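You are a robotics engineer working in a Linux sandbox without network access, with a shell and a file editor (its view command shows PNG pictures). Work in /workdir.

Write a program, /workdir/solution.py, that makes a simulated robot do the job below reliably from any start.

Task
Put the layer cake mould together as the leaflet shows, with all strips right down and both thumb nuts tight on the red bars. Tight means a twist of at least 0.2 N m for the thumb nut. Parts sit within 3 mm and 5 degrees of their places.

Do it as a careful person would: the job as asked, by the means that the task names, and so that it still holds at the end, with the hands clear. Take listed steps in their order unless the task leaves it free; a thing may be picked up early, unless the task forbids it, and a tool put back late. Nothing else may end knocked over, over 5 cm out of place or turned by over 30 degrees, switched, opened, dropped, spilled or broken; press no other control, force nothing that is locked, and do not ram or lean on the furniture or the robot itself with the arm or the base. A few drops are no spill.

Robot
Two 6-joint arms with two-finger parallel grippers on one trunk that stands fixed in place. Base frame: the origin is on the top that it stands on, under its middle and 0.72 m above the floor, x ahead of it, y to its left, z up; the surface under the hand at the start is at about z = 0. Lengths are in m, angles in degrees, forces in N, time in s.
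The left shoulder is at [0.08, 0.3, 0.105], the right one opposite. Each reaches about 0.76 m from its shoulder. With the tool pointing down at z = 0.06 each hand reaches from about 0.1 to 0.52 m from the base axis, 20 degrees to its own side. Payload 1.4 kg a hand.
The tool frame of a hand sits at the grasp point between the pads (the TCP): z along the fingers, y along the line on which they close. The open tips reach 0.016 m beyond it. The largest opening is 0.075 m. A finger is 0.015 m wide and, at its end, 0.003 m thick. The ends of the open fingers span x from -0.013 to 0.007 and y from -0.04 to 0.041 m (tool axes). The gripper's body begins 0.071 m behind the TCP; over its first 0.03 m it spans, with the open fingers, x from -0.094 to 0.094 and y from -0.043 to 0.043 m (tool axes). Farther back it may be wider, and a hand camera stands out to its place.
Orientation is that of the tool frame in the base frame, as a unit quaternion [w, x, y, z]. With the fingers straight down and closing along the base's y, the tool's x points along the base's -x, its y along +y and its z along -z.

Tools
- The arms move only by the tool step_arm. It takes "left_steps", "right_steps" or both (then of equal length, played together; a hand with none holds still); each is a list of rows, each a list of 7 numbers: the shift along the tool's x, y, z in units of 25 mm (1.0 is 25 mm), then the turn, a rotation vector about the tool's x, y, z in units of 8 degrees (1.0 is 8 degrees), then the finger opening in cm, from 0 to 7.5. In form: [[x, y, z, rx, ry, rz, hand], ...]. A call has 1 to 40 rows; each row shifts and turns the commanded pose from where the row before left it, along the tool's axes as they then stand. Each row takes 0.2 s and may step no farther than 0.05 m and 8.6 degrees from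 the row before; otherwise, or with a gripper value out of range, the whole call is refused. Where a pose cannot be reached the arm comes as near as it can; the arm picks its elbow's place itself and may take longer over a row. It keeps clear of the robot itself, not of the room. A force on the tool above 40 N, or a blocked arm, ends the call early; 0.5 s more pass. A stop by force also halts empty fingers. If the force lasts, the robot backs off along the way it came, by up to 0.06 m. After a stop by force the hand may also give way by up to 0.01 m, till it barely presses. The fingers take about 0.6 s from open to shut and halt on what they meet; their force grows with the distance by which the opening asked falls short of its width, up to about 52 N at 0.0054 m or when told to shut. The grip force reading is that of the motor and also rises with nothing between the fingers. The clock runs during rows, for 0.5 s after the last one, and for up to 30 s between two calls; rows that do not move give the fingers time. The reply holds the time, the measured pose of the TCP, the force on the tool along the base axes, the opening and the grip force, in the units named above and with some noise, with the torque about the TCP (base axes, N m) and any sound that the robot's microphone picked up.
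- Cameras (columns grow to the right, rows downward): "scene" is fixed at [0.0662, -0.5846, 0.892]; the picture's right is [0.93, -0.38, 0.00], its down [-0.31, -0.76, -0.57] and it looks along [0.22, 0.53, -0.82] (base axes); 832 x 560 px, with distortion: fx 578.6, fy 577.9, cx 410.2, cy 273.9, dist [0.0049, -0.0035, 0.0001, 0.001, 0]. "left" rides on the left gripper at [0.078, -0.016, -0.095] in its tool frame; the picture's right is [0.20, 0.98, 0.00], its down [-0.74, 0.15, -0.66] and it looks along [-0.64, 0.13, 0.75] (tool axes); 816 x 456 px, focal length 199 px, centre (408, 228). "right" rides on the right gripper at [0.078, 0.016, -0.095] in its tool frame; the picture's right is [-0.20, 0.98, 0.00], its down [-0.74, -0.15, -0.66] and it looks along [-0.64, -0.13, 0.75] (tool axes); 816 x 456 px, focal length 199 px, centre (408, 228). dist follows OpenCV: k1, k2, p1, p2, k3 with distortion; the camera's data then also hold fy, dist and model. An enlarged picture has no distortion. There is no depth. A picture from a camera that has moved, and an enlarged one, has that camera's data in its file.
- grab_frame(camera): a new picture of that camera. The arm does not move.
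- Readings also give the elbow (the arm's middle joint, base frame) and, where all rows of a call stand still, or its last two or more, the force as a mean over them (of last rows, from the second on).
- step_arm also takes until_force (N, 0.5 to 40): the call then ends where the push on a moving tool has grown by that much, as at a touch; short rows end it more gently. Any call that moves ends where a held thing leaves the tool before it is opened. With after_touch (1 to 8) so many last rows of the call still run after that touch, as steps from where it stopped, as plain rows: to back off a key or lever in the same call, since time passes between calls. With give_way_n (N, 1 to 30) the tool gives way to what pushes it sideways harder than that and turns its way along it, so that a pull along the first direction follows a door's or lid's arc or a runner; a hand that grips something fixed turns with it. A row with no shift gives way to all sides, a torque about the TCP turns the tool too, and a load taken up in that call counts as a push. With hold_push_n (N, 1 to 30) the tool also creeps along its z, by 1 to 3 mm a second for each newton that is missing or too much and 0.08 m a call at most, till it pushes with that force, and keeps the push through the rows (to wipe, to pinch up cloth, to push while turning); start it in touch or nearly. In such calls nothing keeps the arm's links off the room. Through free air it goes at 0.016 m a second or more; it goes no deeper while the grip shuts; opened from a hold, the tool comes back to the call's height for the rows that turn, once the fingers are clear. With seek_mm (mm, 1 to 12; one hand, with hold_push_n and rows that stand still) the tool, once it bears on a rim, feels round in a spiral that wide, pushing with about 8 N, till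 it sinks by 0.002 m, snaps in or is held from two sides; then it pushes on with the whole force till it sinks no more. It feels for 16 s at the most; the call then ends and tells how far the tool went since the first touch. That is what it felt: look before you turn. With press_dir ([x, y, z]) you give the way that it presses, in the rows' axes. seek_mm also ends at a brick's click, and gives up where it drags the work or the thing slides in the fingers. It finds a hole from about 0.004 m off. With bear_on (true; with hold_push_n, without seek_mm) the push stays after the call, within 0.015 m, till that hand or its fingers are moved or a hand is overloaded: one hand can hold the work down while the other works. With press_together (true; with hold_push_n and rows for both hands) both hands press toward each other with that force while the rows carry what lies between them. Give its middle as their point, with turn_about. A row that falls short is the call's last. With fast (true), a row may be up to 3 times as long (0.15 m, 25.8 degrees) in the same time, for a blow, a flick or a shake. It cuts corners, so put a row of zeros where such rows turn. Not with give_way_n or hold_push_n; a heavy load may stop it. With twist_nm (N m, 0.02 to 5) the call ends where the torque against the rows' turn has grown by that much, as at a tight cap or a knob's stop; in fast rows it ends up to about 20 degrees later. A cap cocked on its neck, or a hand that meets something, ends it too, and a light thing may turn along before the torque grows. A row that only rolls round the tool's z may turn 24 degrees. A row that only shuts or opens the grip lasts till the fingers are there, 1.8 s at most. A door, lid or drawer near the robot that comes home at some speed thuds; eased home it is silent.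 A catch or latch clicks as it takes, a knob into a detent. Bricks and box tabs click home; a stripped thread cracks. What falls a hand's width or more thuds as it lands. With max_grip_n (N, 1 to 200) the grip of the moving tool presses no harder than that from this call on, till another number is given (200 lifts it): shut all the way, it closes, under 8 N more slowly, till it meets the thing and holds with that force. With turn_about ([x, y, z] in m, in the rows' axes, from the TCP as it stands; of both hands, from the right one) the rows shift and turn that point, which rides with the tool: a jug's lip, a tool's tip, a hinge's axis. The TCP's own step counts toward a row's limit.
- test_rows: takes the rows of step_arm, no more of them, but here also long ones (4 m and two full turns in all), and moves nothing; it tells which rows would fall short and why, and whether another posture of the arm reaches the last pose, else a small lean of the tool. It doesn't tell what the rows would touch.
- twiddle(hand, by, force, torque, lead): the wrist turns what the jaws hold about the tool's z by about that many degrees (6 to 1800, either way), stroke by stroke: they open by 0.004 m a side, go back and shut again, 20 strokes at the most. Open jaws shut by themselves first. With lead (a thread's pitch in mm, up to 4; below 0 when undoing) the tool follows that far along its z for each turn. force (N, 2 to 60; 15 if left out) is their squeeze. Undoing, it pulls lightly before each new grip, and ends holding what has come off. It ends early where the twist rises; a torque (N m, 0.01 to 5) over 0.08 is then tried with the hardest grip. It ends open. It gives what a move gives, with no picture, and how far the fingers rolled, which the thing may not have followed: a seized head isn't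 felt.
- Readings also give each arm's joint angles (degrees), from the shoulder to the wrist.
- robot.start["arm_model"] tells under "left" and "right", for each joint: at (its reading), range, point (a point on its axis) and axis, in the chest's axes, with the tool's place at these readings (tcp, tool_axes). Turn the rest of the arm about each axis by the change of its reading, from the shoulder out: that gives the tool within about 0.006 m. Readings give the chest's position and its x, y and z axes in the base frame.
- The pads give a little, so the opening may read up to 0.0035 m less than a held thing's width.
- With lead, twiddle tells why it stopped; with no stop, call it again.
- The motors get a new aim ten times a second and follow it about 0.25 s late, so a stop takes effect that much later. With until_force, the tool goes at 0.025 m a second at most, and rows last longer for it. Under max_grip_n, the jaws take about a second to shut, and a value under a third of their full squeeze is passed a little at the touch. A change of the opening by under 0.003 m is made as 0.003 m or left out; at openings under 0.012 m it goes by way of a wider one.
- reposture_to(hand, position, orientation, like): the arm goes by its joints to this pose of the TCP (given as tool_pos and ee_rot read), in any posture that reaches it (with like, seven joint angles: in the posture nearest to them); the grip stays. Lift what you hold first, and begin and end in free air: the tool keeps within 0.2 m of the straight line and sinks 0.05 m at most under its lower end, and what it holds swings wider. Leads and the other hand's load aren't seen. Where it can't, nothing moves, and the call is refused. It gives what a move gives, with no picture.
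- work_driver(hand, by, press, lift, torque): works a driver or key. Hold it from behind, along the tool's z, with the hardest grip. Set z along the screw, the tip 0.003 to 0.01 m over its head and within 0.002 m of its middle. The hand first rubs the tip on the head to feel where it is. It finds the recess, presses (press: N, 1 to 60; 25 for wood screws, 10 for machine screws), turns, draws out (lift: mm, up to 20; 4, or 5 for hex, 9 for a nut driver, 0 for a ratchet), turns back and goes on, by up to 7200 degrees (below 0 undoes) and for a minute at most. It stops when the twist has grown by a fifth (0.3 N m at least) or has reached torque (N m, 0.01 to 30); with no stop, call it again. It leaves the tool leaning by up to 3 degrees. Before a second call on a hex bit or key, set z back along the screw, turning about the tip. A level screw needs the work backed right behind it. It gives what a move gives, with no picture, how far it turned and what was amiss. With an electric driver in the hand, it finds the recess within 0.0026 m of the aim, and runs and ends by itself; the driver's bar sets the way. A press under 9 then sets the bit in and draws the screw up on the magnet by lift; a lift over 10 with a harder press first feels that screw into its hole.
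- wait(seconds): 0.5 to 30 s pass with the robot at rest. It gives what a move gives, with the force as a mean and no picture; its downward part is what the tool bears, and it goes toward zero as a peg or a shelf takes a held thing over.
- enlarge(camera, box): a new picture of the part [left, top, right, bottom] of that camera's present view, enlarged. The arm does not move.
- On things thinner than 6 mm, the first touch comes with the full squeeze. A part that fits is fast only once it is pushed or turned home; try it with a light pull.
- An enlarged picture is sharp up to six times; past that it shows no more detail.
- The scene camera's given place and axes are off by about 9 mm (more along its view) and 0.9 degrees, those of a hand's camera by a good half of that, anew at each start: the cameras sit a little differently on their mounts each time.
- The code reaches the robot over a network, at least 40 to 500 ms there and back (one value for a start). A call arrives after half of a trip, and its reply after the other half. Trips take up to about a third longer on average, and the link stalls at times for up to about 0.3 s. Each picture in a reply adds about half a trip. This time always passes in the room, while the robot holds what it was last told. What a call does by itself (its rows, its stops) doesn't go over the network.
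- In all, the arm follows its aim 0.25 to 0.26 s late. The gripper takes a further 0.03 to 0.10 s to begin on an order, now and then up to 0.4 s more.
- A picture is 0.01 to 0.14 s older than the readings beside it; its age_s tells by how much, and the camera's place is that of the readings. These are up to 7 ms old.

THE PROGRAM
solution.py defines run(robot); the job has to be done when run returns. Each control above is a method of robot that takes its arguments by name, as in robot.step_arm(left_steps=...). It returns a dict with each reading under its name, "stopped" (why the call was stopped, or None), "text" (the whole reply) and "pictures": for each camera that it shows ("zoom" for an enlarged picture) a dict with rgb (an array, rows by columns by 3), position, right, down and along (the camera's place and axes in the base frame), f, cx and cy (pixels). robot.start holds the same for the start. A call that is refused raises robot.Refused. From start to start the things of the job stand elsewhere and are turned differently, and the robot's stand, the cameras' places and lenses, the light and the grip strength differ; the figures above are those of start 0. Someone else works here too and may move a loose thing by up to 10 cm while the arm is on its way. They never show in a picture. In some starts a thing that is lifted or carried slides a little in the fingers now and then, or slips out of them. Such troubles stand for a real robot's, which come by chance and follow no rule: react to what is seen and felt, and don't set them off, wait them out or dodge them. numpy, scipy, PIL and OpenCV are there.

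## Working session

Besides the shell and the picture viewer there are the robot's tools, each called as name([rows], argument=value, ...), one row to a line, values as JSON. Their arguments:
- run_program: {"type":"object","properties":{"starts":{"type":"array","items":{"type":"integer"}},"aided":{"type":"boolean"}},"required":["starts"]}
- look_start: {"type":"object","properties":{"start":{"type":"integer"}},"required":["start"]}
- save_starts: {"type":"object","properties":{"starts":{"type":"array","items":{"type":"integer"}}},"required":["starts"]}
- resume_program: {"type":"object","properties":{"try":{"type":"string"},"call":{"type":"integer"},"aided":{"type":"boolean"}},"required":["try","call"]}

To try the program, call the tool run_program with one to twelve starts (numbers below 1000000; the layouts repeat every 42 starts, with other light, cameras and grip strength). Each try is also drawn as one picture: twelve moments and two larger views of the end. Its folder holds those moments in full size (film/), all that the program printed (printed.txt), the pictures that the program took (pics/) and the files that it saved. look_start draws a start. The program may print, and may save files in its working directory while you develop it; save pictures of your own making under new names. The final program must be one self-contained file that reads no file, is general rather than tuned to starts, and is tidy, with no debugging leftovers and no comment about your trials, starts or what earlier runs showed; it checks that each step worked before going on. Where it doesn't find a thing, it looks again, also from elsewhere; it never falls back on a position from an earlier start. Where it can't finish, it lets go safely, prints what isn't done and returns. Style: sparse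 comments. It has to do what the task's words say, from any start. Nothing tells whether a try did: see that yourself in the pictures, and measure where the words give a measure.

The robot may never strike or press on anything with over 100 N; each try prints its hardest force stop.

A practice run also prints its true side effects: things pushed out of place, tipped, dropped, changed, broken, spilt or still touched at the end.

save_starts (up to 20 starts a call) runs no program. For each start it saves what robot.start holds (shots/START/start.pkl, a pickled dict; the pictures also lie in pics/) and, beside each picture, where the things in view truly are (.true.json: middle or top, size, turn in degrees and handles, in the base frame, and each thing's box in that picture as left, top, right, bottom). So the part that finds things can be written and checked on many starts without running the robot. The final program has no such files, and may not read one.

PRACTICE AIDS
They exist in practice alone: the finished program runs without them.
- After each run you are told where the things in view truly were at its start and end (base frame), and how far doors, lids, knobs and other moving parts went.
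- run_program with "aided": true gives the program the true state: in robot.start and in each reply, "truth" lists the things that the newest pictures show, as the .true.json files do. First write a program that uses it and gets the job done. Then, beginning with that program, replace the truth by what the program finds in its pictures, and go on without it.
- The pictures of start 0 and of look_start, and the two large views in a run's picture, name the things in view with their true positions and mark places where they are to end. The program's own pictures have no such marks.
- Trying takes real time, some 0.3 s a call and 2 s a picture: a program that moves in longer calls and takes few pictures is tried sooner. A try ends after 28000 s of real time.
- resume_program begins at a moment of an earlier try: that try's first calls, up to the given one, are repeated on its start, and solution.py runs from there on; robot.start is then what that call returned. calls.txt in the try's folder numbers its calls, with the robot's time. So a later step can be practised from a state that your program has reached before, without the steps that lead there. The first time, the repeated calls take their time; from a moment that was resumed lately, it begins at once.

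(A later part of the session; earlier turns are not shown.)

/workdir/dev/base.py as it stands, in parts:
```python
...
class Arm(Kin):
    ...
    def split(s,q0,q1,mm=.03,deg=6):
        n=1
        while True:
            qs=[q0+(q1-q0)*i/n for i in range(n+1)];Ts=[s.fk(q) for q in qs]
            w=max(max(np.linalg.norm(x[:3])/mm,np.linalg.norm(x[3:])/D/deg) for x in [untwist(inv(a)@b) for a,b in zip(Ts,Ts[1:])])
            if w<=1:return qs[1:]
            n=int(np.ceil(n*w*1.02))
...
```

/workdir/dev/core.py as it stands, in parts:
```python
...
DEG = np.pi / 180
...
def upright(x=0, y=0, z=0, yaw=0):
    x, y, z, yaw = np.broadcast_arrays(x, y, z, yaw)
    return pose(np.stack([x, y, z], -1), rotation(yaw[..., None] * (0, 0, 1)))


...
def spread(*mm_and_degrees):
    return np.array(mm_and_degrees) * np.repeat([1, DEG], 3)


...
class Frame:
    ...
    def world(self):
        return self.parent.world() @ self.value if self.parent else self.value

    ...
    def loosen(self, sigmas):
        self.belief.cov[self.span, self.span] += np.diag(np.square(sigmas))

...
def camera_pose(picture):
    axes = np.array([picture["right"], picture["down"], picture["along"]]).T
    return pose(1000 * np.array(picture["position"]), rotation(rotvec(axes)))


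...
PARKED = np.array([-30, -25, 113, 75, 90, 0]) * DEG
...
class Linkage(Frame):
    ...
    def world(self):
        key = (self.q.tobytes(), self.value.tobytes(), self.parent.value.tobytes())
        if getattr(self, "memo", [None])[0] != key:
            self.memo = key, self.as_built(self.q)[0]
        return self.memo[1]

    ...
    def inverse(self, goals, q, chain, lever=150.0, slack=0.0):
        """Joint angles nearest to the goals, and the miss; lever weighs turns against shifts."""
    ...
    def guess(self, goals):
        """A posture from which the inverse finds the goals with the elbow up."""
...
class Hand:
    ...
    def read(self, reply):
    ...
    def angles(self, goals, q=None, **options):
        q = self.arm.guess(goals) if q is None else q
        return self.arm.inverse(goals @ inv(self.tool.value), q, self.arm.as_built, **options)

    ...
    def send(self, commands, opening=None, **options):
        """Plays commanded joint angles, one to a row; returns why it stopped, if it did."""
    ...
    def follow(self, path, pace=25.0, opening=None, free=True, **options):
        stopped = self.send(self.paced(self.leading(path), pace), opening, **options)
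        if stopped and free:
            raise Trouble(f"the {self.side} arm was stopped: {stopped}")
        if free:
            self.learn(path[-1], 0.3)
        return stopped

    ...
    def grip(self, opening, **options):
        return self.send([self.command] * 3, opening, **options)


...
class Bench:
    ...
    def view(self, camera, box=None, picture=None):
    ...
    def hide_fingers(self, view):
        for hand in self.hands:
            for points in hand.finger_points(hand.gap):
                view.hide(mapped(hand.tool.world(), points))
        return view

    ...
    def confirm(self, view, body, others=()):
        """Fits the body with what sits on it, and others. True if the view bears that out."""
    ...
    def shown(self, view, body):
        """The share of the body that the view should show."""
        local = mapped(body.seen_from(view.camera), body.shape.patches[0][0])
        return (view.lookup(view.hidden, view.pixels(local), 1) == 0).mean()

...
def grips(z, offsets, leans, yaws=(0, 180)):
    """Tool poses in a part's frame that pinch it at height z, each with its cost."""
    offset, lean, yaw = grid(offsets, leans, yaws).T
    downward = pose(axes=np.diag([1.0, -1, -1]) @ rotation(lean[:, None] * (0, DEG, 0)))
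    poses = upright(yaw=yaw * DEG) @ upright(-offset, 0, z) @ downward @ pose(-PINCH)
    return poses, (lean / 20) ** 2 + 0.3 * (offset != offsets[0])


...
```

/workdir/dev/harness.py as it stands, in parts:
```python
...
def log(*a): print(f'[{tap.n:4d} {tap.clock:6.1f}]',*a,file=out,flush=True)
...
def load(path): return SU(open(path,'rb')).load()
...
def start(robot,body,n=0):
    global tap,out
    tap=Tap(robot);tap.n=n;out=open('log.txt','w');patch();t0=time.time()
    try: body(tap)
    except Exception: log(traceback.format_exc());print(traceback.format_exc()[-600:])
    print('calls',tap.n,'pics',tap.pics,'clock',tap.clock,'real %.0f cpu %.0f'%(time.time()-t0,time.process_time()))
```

```bash
cat > /workdir/solution.py <<'E'
import sys; sys.path.insert(0,'/workdir/dev')
import harness as H
from core import *
def body(robot):
    job=H.load('/workdir/runs/021_start8/state0349.pkl')
    hand=job.hands[1]
    def tell(tag):
        r=robot.wait(seconds=0.5); hand.read(r); t=robot.grab_frame(camera='right')['truth']
        n=[x for x in t if x['name']=='thumb nut' and x['centre'][2]>.05][0]; p=[x for x in t if 'base' in x['name']][0]
        H.log(tag,'j6 %.1f'%(hand.arm.q[5]/DEG),'lag %.2f'%((hand.command-hand.arm.q)[5]/DEG),r['right_wrist_torque'],n['yaw'],p['yaw'],p['centre'],'gap %.1f'%hand.gap)
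        return n
    H.log(tell('start'))
    for k in range(14):
        hand.send([hand.command+np.eye(6)[5]*(1 if k<6 else 3)*DEG]); tell(k)
    hand.send([hand.arm.q]); tell('relax')
    for k in range(8):
        hand.send([hand.command-np.eye(6)[5]*2*DEG]); tell(-k)
def run(robot): H.start(robot,body,349)
E
```

```text
(no output)
```

resume_program(try="021_start8", call=349, aided=true)

```text
start 8: the program ran to its end; ended at 831 s after 71 calls; force stops 0; side effects: chan nut is still touched; picture: runs/022_start8/film.png
truly, at the start (base frame, m): mould base plate middle [0.22, -0.045, 0.039], turned 123.0 degrees; long mould strip middle [0.221, 0.238, 0.031], turned -94.0 degrees; long mould strip middle [0.261, 0.236, 0.031], turned -94.0 degrees; long mould strip middle [0.301, 0.233, 0.031], turned -94.0 degrees; long mould strip middle [0.341, 0.231, 0.031], turned -94.0 degrees; cross mould strip middle [0.175, -0.341, 0.029], turned -77.0 degrees; cross mould strip middle [0.214, -0.332, 0.029], turned -77.0 degrees; cross mould strip middle [0.253, -0.324, 0.029], turned -77.0 degrees; clamp bar middle [0.407, -0.329, 0.008], turned 90.0 degrees; clamp bar middle [0.497, -0.202, 0.008], turned 89.0 degrees; thumb nut middle [0.471, -0.054, 0.008], turned -18.0 degrees; thumb nut middle [0.523, 0.085, 0.008], turned 67.0 degrees; long strip holder middle [0.281, 0.235, 0.011], turned -94.0 degrees; cross strip holder middle [0.214, -0.332, 0.011], turned -77.0 degrees; sieve middle [0.67, -0.49, 0.046], turned -100.0 degrees; leaflet middle [0.682, -0.011, 0.133], turned -88.0 degrees
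truly, at the end (base frame, m): mould base plate middle [0.219, -0.045, 0.039], turned 123.0 degrees; long mould strip middle [0.162, -0.082, 0.031], turned -57.0 degrees; long mould strip middle [0.2, -0.057, 0.031], turned -57.0 degrees; long mould strip middle [0.238, -0.033, 0.031], turned -57.0 degrees; long mould strip middle [0.276, -0.008, 0.031], turned 123.0 degrees; cross mould strip middle [0.249, -0.091, 0.033], turned 33.0 degrees; cross mould strip middle [0.219, -0.045, 0.033], turned 33.0 degrees; cross mould strip middle [0.189, 0.001, 0.033], turned 33.0 degrees; clamp bar middle [0.171, 0.029, 0.055], turned 33.0 degrees; clamp bar middle [0.267, -0.118, 0.055], turned -147.0 degrees; thumb nut middle [0.267, -0.119, 0.071], turned 18.0 degrees; thumb nut middle [0.523, 0.085, 0.008], turned 67.0 degrees; long strip holder middle [0.281, 0.235, 0.011], turned -93.0 degrees; cross strip holder middle [0.213, -0.332, 0.011], turned -77.0 degrees; leaflet middle [0.682, -0.011, 0.133], turned -88.0 degrees
calls 420 pics 24 clock 829.5 real 232 cpu 1
```

```bash
cd /workdir/runs/022_start8; cut -c1-360 log.txt
```

```text
[ 351  748.6] start j6 28.4 lag 0.03 [-0.1, 0.03, -0.13] 29.0 123.0 [0.22, -0.045, 0.039] gap 27.0
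[ 351  748.6] {'name': 'thumb nut', 'centre': [0.268, -0.119, 0.071], 'size': [0.03, 0.03, 0.016], 'yaw': 29.0, 'tilt': 0, 'foot_top_z': [0.063, 0.079]}
[ 354  752.1] 0 j6 28.4 lag 1.03 [-0.03, -0.03, -0.08] 29.0 123.0 [0.22, -0.045, 0.039] gap 27.0
[ 357  755.6] 1 j6 28.5 lag 1.92 [0.05, -0.07, 0.05] 29.0 123.0 [0.22, -0.045, 0.039] gap 27.0
[ 360  759.2] 2 j6 28.6 lag 2.82 [0.13, -0.05, 0.14] 29.0 123.0 [0.22, -0.045, 0.039] gap 27.0
[ 363  762.7] 3 j6 28.9 lag 3.53 [0.41, -0.05, 0.22] 29.0 123.0 [0.22, -0.045, 0.039] gap 27.0
[ 366  766.1] 4 j6 29.8 lag 3.63 [0.5, -0.01, 0.27] 28.0 123.0 [0.22, -0.045, 0.039] gap 27.0
[ 369  769.7] 5 j6 30.4 lag 4.02 [0.44, 0.01, 0.3] 27.0 123.0 [0.22, -0.045, 0.039] gap 27.0
[ 372  773.2] 6 j6 33.2 lag 4.22 [0.13, 0.2, 0.43] 25.0 123.0 [0.22, -0.045, 0.039] gap 27.0
[ 375  776.7] 7 j6 35.6 lag 4.82 [0.62, -0.09, 0.33] 23.0 123.0 [0.22, -0.045, 0.039] gap 27.0
[ 378  780.3] 8 j6 38.5 lag 4.93 [0.34, 0.02, 0.43] 20.0 123.0 [0.22, -0.045, 0.039] gap 27.0
[ 381  783.8] 9 j6 41.2 lag 5.22 [0.76, -0.13, 0.37] 17.0 123.0 [0.219, -0.045, 0.039] gap 27.3
[ 384  787.3] 10 j6 43.8 lag 5.62 [0.76, -0.07, 0.42] 15.0 123.0 [0.219, -0.045, 0.039] gap 27.3
[ 387  790.7] 11 j6 46.8 lag 5.62 [0.86, -0.15, 0.41] 12.0 123.0 [0.219, -0.045, 0.039] gap 27.3
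[ 390  794.3] 12 j6 49.5 lag 5.93 [0.94, -0.23, 0.4] 9.0 123.0 [0.219, -0.045, 0.039] gap 27.3
[ 393  797.9] 13 j6 52.3 lag 6.13 [0.77, -0.19, 0.48] 6.0 123.0 [0.219, -0.045, 0.039] gap 27.6
[ 396  801.5] relax j6 51.6 lag 0.69 [0.33, -0.28, -0.17] 6.0 123.0 [0.219, -0.045, 0.039] gap 27.3
[ 399  805.1] 0 j6 50.5 lag -0.20 [0.15, -0.21, -0.24] 7.0 123.0 [0.219, -0.045, 0.039] gap 27.3
[ 402  808.5] -1 j6 49.0 lag -0.70 [0.04, -0.18, -0.29] 8.0 123.0 [0.219, -0.045, 0.039] gap 27.3
[ 405  811.9] -2 j6 47.2 lag -0.91 [0.08, -0.11, -0.29] 9.0 123.0 [0.219, -0.045, 0.039] gap 27.3
[ 408  815.4] -3 j6 45.4 lag -1.10 [-0.05, -0.09, -0.31] 11.0 123.0 [0.219, -0.045, 0.039] gap 27.3
[ 411  818.9] -4 j6 43.5 lag -1.20 [-0.07, -0.1, -0.33] 13.0 123.0 [0.219, -0.045, 0.039] gap 27.0
[ 414  822.5] -5 j6 41.8 lag -1.49 [-0.15, -0.1, -0.32] 14.0 123.0 [0.219, -0.045, 0.039] gap 27.0
[ 417  826.0] -6 j6 39.9 lag -1.60 [-0.16, -0.1, -0.31] 16.0 123.0 [0.219, -0.045, 0.039] gap 27.0
[ 420  829.5] -7 j6 38.2 lag -1.90 [-0.14, -0.07, -0.33] 18.0 123.0 [0.219, -0.045, 0.039] gap 27.0
```

```bash
cat > /workdir/solution.py <<'E'
import sys; sys.path.insert(0,'/workdir/dev')
import harness as H
from core import *
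def body(robot):
    job=H.load('/workdir/runs/021_start8/state0348.pkl')
    hand=job.hands[1]
    def tell(tag,pic):
        r=robot.last; s=''
        if pic:
            t=robot.grab_frame(camera='right')['truth']
            n=[x for x in t if x['name']=='thumb nut' and x['centre'][2]>.05][0]; p=[x for x in t if 'base' in x['name']][0]
            s=(n['yaw'],p['yaw'],p['centre'])
        H.log(tag,'j6 %.1f'%(hand.arm.q[5]/DEG),'lag',((hand.command-hand.arm.q)/DEG),r['right_wrist_torque'],'gap %.1f'%hand.gap,s)
    poses=grips(7,(0,),(0,),range(720,0,-10))[0]
    P=job.plate.world()@upright(-88,0,63)@poses
    q,miss=hand.angles(P)
    i=int(abs(q-hand.arm.q).sum(1)[:40].argmin()); H.log(i,q[i]/DEG,hand.arm.q/DEG)
    for rep in range(2):
        for k in range(1,24):
            if rep==0 and k<8 and k!=7: continue
            hand.follow(q[i+k:i+k+1] if (rep or k>7) else q[i+1:i+8],free=False); tell(k,k%4==3)
            if abs(hand.command-hand.arm.q)[5]>14*DEG: return
        hand.send([hand.arm.q]); hand.grip(42); hand.follow(q[i:i+24][::-1]); hand.grip(0)
def run(robot): H.start(robot,body,348)
E
ls /workdir/runs/021_start8/*.pkl | tail -3
```

```text
/workdir/runs/021_start8/state0343.pkl
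/workdir/runs/021_start8/state0348.pkl
/workdir/runs/021_start8/state0349.pkl
```

resume_program(try="021_start8", call=348, aided=true)

```text
start 8: the program ran to its end; ended at 833 s after 59 calls; force stops 0; side effects: chan nut is still touched; picture: runs/023_start8/film.png
truly, at the start (base frame, m): mould base plate middle [0.22, -0.045, 0.039], turned 123.0 degrees; long mould strip middle [0.221, 0.238, 0.031], turned -94.0 degrees; long mould strip middle [0.261, 0.236, 0.031], turned -94.0 degrees; long mould strip middle [0.301, 0.233, 0.031], turned -94.0 degrees; long mould strip middle [0.341, 0.231, 0.031], turned -94.0 degrees; cross mould strip middle [0.175, -0.341, 0.029], turned -77.0 degrees; cross mould strip middle [0.214, -0.332, 0.029], turned -77.0 degrees; cross mould strip middle [0.253, -0.324, 0.029], turned -77.0 degrees; clamp bar middle [0.407, -0.329, 0.008], turned 90.0 degrees; clamp bar middle [0.497, -0.202, 0.008], turned 89.0 degrees; thumb nut middle [0.471, -0.054, 0.008], turned -18.0 degrees; thumb nut middle [0.523, 0.085, 0.008], turned 67.0 degrees; long strip holder middle [0.281, 0.235, 0.011], turned -94.0 degrees; cross strip holder middle [0.214, -0.332, 0.011], turned -77.0 degrees; sieve middle [0.67, -0.49, 0.046], turned -100.0 degrees; leaflet middle [0.682, -0.011, 0.133], turned -88.0 degrees
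truly, at the end (base frame, m): mould base plate middle [0.221, -0.047, 0.039], turned 123.0 degrees; long mould strip middle [0.164, -0.083, 0.031], turned -57.0 degrees; long mould strip middle [0.201, -0.059, 0.031], turned -57.0 degrees; long mould strip middle [0.239, -0.035, 0.031], turned -57.0 degrees; long mould strip middle [0.277, -0.01, 0.031], turned 123.0 degrees; cross mould strip middle [0.25, -0.093, 0.033], turned 33.0 degrees; cross mould strip middle [0.22, -0.047, 0.033], turned 33.0 degrees; cross mould strip middle [0.19, -0.001, 0.033], turned 33.0 degrees; clamp bar middle [0.172, 0.027, 0.055], turned 33.0 degrees; clamp bar middle [0.269, -0.12, 0.055], turned -148.0 degrees; thumb nut middle [0.269, -0.121, 0.071], turned -16.0 degrees; thumb nut middle [0.523, 0.085, 0.008], turned 67.0 degrees; long strip holder middle [0.281, 0.235, 0.011], turned -93.0 degrees; cross strip holder middle [0.213, -0.332, 0.011], turned -77.0 degrees; leaflet middle [0.682, -0.011, 0.133], turned -88.0 degrees
calls 407 pics 11 clock 832.7 real 205 cpu 1
```

```bash
cd /workdir/runs/; d=$(ls -d 0* | tail -1); echo $d; grep -v follow $d/log.txt | cut -c1-200
```

```text
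023_start8
[ 348    0.0] 15 [  48.12    0.18  113.92   68.57   90.05 -105.55] [  47.97    0.38  113.59   68.81   90.02 -105.9 ]
[ 350  742.0] 7 j6 -39.2 lag [-0.07  0.3  -0.55  0.92  0.13  1.04] [0.09, 0.27, 0.05] gap 27.0 (106.0, 123.0, [0.22, -0.045, 0.039])
[ 351  744.2] 8 j6 -30.5 lag [-0.07  0.32 -0.58  0.93 -0.07  1.22] [-0.05, 0.2, 0.1] gap 27.0 
[ 352  745.7] 9 j6 -21.7 lag [-0.04  0.29 -0.59  0.94 -0.07  1.22] [-0.01, 0.17, 0.12] gap 27.0 
[ 353  747.0] 10 j6 -13.1 lag [-0.04  0.36 -0.66  1.   -0.04  1.35] [-0.09, 0.22, 0.14] gap 27.0 
[ 355  748.4] 11 j6 -4.6 lag [-0.06  0.43 -0.69  1.08  0.12  1.54] [-0.12, 0.11, 0.19] gap 27.0 (67.0, 123.0, [0.22, -0.045, 0.039])
[ 356  750.5] 12 j6 3.7 lag [-0.16 -0.19  0.28  0.91  0.18  1.93] [0.16, 0.06, 0.17] gap 27.0 
[ 357  752.0] 13 j6 12.3 lag [-0.15 -0.95  0.61  0.41 -0.1   2.03] [-0.04, 0.24, 0.27] gap 27.0 
[ 358  753.4] 14 j6 20.6 lag [-0.16 -0.77  0.43  0.71 -0.05  2.46] [0.1, 0.02, 0.34] gap 27.0 
[ 360  754.9] 15 j6 29.0 lag [-0.22 -1.03  0.72  1.07 -0.08  2.87] [0.21, -0.07, 0.42] gap 27.0 (28.0, 123.0, [0.22, -0.045, 0.039])
[ 361  757.1] 16 j6 37.4 lag [-0.32 -1.1   0.81  0.62 -0.24  3.38] [0.25, -0.04, 0.44] gap 27.0 
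[ 362  758.7] 17 j6 45.9 lag [-0.42 -1.08  0.79  0.65 -0.41  3.9 ] [-0.36, 0.19, 0.56] gap 27.0 
[ 363  760.3] 18 j6 54.7 lag [-0.64 -0.9   0.63  1.43 -0.81  4.27] [0.02, -0.07, 0.67] gap 27.0 
[ 365  761.7] 19 j6 63.3 lag [-0.68 -0.98  0.74  1.48 -0.9   5.03] [0.02, -0.04, 0.85] gap 27.0 (-7.0, 123.0, [0.22, -0.045, 0.039])
[ 366  764.0] 20 j6 72.1 lag [-0.73 -0.77  0.48  1.9  -0.99  5.79] [-0.03, -0.09, 1.02] gap 27.6 
[ 367  765.4] 21 j6 83.1 lag [-0.64 -0.87  0.54  1.6  -0.38  4.59] [-0.16, 0.01, 0.77] gap 28.8 
[ 368  766.8] 22 j6 95.0 lag [-0.27 -0.98  0.61  1.29 -0.48  2.76] [-0.04, -0.02, 0.4] gap 28.8 
[ 370  768.2] 23 j6 107.1 lag [ 0.31 -0.84  0.51  0.91 -0.62  0.99] [-0.05, -0.09, 0.03] gap 27.6 (-15.0, 123.0, [0.22, -0.046, 0.039])
[ 372  772.0]   grip right 42 gap 41.5 0.0
[ 374  781.0]   grip right 0 gap 28.2 57.9
[ 375  782.4] 1 j6 -96.5 lag [ 0.17  0.62 -0.95  0.71  0.82  1.55] [-0.05, 0.04, 0.19] gap 27.0 
[ 376  783.8] 2 j6 -90.4 lag [-0.33  0.23 -0.54  0.08  0.93  5.46] [0.05, 0.18, 0.78] gap 27.0 
[ 378  785.2] 3 j6 -80.1 lag [-0.72  0.22 -0.48 -0.39  1.16  4.92] [0.02, 0.05, 0.78] gap 28.2 (-16.0, 123.0, [0.22, -0.046, 0.039])
[ 379  788.2]    text step_arm stopped in row 2 (right hand): the held thing left the tool; the commanded pose is now the measured one ['stopped in row 2 (right hand): the held thing left the tool; th
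[ 379  788.2] 4 j6 -66.3 lag [ 0.19 -0.22 -0.14  0.7   0.39 -0.02] [0.01, 0.07, -0.01] gap 0.0 
[ 380  789.7] 5 j6 -56.2 lag [-1.04  0.47 -0.32  2.54  4.15 -0.15] [0.06, 0.08, 0.06] gap 0.0 
[ 381  791.1] 6 j6 -46.9 lag [-1.    0.13  0.02  2.38  3.96 -0.3 ] [0.07, 0.18, 0.07] gap 0.0 
[ 383  792.5] 7 j6 -38.2 lag [-0.93  0.25 -0.14  2.71  3.99 -0.01] [0.09, 0.09, 0.05] gap 0.0 (-16.0, 123.0, [0.221, -0.047, 0.039])
[ 384  794.9] 8 j6 -28.8 lag [-0.9   0.24 -0.18  2.96  3.67 -0.52] [0.13, -0.01, 0.01] gap 0.0 
[ 385  796.4] 9 j6 -20.1 lag [-0.81  0.19 -0.1   2.99  3.59 -0.43] [0.09, 0.08, 0.04] gap 0.0 
[ 386  797.8] 10 j6 -11.3 lag [-0.78  0.55  0.5   3.63  3.31 -0.5 ] [0.04, 0.14, 0.05] gap 0.0 
[ 388  799.3] 11 j6 -2.4 lag [-0.67  0.26 -0.01  3.44  3.22 -0.7 ] [0.11, 0.08, 0.04] gap 0.0 (-16.0, 123.0, [0.221, -0.047, 0.039])
[ 389  801.5] 12 j6 6.0 lag [-0.59 -0.96  0.77  3.51  3.14 -0.42] [0.02, -0.01, 0.01] gap 0.0 
[ 390  803.0] 13 j6 14.9 lag [-0.64 -1.    0.8   3.52  2.68 -0.62] [0.11, 0.03, 0.03] gap 0.0 
[ 391  804.6] 14 j6 23.5 lag [-0.56 -1.05  0.83  3.44  2.57 -0.48] [0.12, 0.04, 0.01] gap 0.0 
[ 393  806.2] 15 j6 32.3 lag [-0.49 -1.03  0.81  3.42  2.51 -0.47] [0.07, 0.09, 0.09] gap 0.0 (-16.0, 123.0, [0.221, -0.047, 0.039])
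[ 394  808.5] 16 j6 41.2 lag [-0.53 -0.78  0.54  3.81  2.5  -0.47] [0.0, 0.02, 0.05] gap 0.0 
[ 395  809.9] 17 j6 50.4 lag [-0.58 -1.19  0.94  3.44  2.35 -0.64] [0.15, 0.01, 0.05] gap 0.0 
[ 396  811.3] 18 j6 59.4 lag [-0.58 -0.89  0.53  3.99  2.24 -0.47] [0.11, -0.04, 0.07] gap 0.0 
[ 398  812.8] 19 j6 68.8 lag [-0.54 -0.82  0.5   4.03  2.17 -0.51] [0.13, -0.03, 0.07] gap 0.0 (-16.0, 123.0, [0.221, -0.047, 0.039])
[ 399  814.9] 20 j6 78.1 lag [-0.51 -1.1   0.93  4.03  1.89 -0.25] [0.07, -0.01, 0.08] gap 0.0 
[ 400  816.4] 21 j6 87.9 lag [-0.28 -0.8   0.76  4.5   1.77 -0.25] [0.02, -0.02, 0.09] gap 0.0 
[ 401  817.9] 22 j6 98.0 lag [-0.11 -0.59  0.65  4.79  1.37 -0.28] [0.03, -0.01, 0.05] gap 0.0 
[ 403  819.5] 23 j6 108.3 lag [ 0.33 -0.61  0.79  4.61  0.76 -0.24] [0.09, -0.03, 0.07] gap 0.0 (-16.0, 123.0, [0.221, -0.047, 0.039])
[ 405  823.4]   grip right 42 gap 41.8 0.0
[ 407  832.7]   grip right 0 gap 28.2 58.3
```

```bash
cd /workdir/runs; ls 010_start8/*.pkl; ls 010_start8/pics | grep -v json | tr '\n' ' '; cat > /workdir/tmp/q2.py <<'E'
import sys,json,glob; sys.path.insert(0,'/workdir/dev')
import harness as H
from core import *
from PIL import Image
def pic(f):
    p=json.load(open(f)); p['rgb']=np.array(Image.open(f[:-4]+'png').convert('RGB')); return p
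job=H.load(sorted(glob.glob('010_start8/state*.pkl'))[0])
fs=[f for f in sorted(glob.glob('010_start8/pics/*.json')) if 'true' not in f and 'zoom' not in f]
for p in job.longs+job.crosses: p.loosen(spread(0,0,2,0,0,0))
for f in fs[4:17]:
    side=f.split('_')[-1][:-5]
    if side=='scene': continue
    h=job.hands[side=='right']; p=pic(f); goal=camera_pose(p)@inv(h.camera.nominal)
    h.arm.q=h.arm.inverse(goal,h.arm.guess(goal),h.arm.as_read,slack=30*DEG)[0]; job.hands[side!='right'].arm.q=PARKED
    v=job.hide_fingers(job.view(h.camera,picture=p))
    for r in job.loose[1:3]:
        if job.shown(v,r)>0.5: job.confirm(v,r)
    print(f,np.array([p.value[2,3] for p in job.longs+job.crosses]))
E
python /workdir/tmp/q2.py
```

```text
010_start8/state0026.pkl
010_start8/state0058.pkl
010_start8/state0085.pkl
010_start8/state0112.pkl
010_start8/state0137.pkl
000_left.png 000_right.png 000_scene.png 006_scene.png 007_left.png 008_zoom.png 011_left.png 014_left.png 016_left.png 019_left.png 021_right.png 022_zoom.png 025_right.png 028_right.png 030_right.png 033_right.png 038_left.png 040_left.png 050_left.png 060_left.png 067_left.png 072_left.png 075_left.png 080_left.png 083_left.png 091_left.png 100_left.png 105_left.png 109_left.png 113_left.png 116_left.png 124_left.png 132_left.png 137_left.png 140_left.png 145_left.png 147_left.png 155_left.png 161_left.png 165_left.png 169_left.png 010_start8/pics/007_left.json [8.19 8.4  8.95 9.37 8.98 9.05 9.03]
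010_start8/pics/011_left.json [8.12 8.36 8.95 9.36 9.26 8.63 8.57]
010_start8/pics/014_left.json [8.11 8.34 8.93 9.33 8.47 9.57 9.78]
010_start8/pics/016_left.json [8.11 8.34 8.93 9.33 8.47 9.57 9.78]
010_start8/pics/019_left.json [8.16 8.36 8.88 9.12 8.68 9.04 9.27]
010_start8/pics/021_right.json [8.16 8.37 8.89 9.13 8.6  8.96 8.85]
010_start8/pics/025_right.json [8.03 8.27 8.93 9.09 8.63 8.98 8.86]
010_start8/pics/028_right.json [8.02 8.27 8.91 9.   8.63 8.97 8.82]
010_start8/pics/030_right.json [8.02 8.27 8.91 9.   8.63 8.97 8.82]
010_start8/pics/033_right.json [7.97 8.32 8.83 8.97 8.64 8.98 8.83]
010_start8/pics/038_left.json [7.97 8.32 8.83 8.97 8.64 8.98 8.83]
010_start8/pics/040_left.json [7.97 8.32 8.83 8.97 8.64 8.98 8.83]
010_start8/pics/050_left.json [7.98 8.33 8.84 8.97 8.67 8.81 8.75]
```

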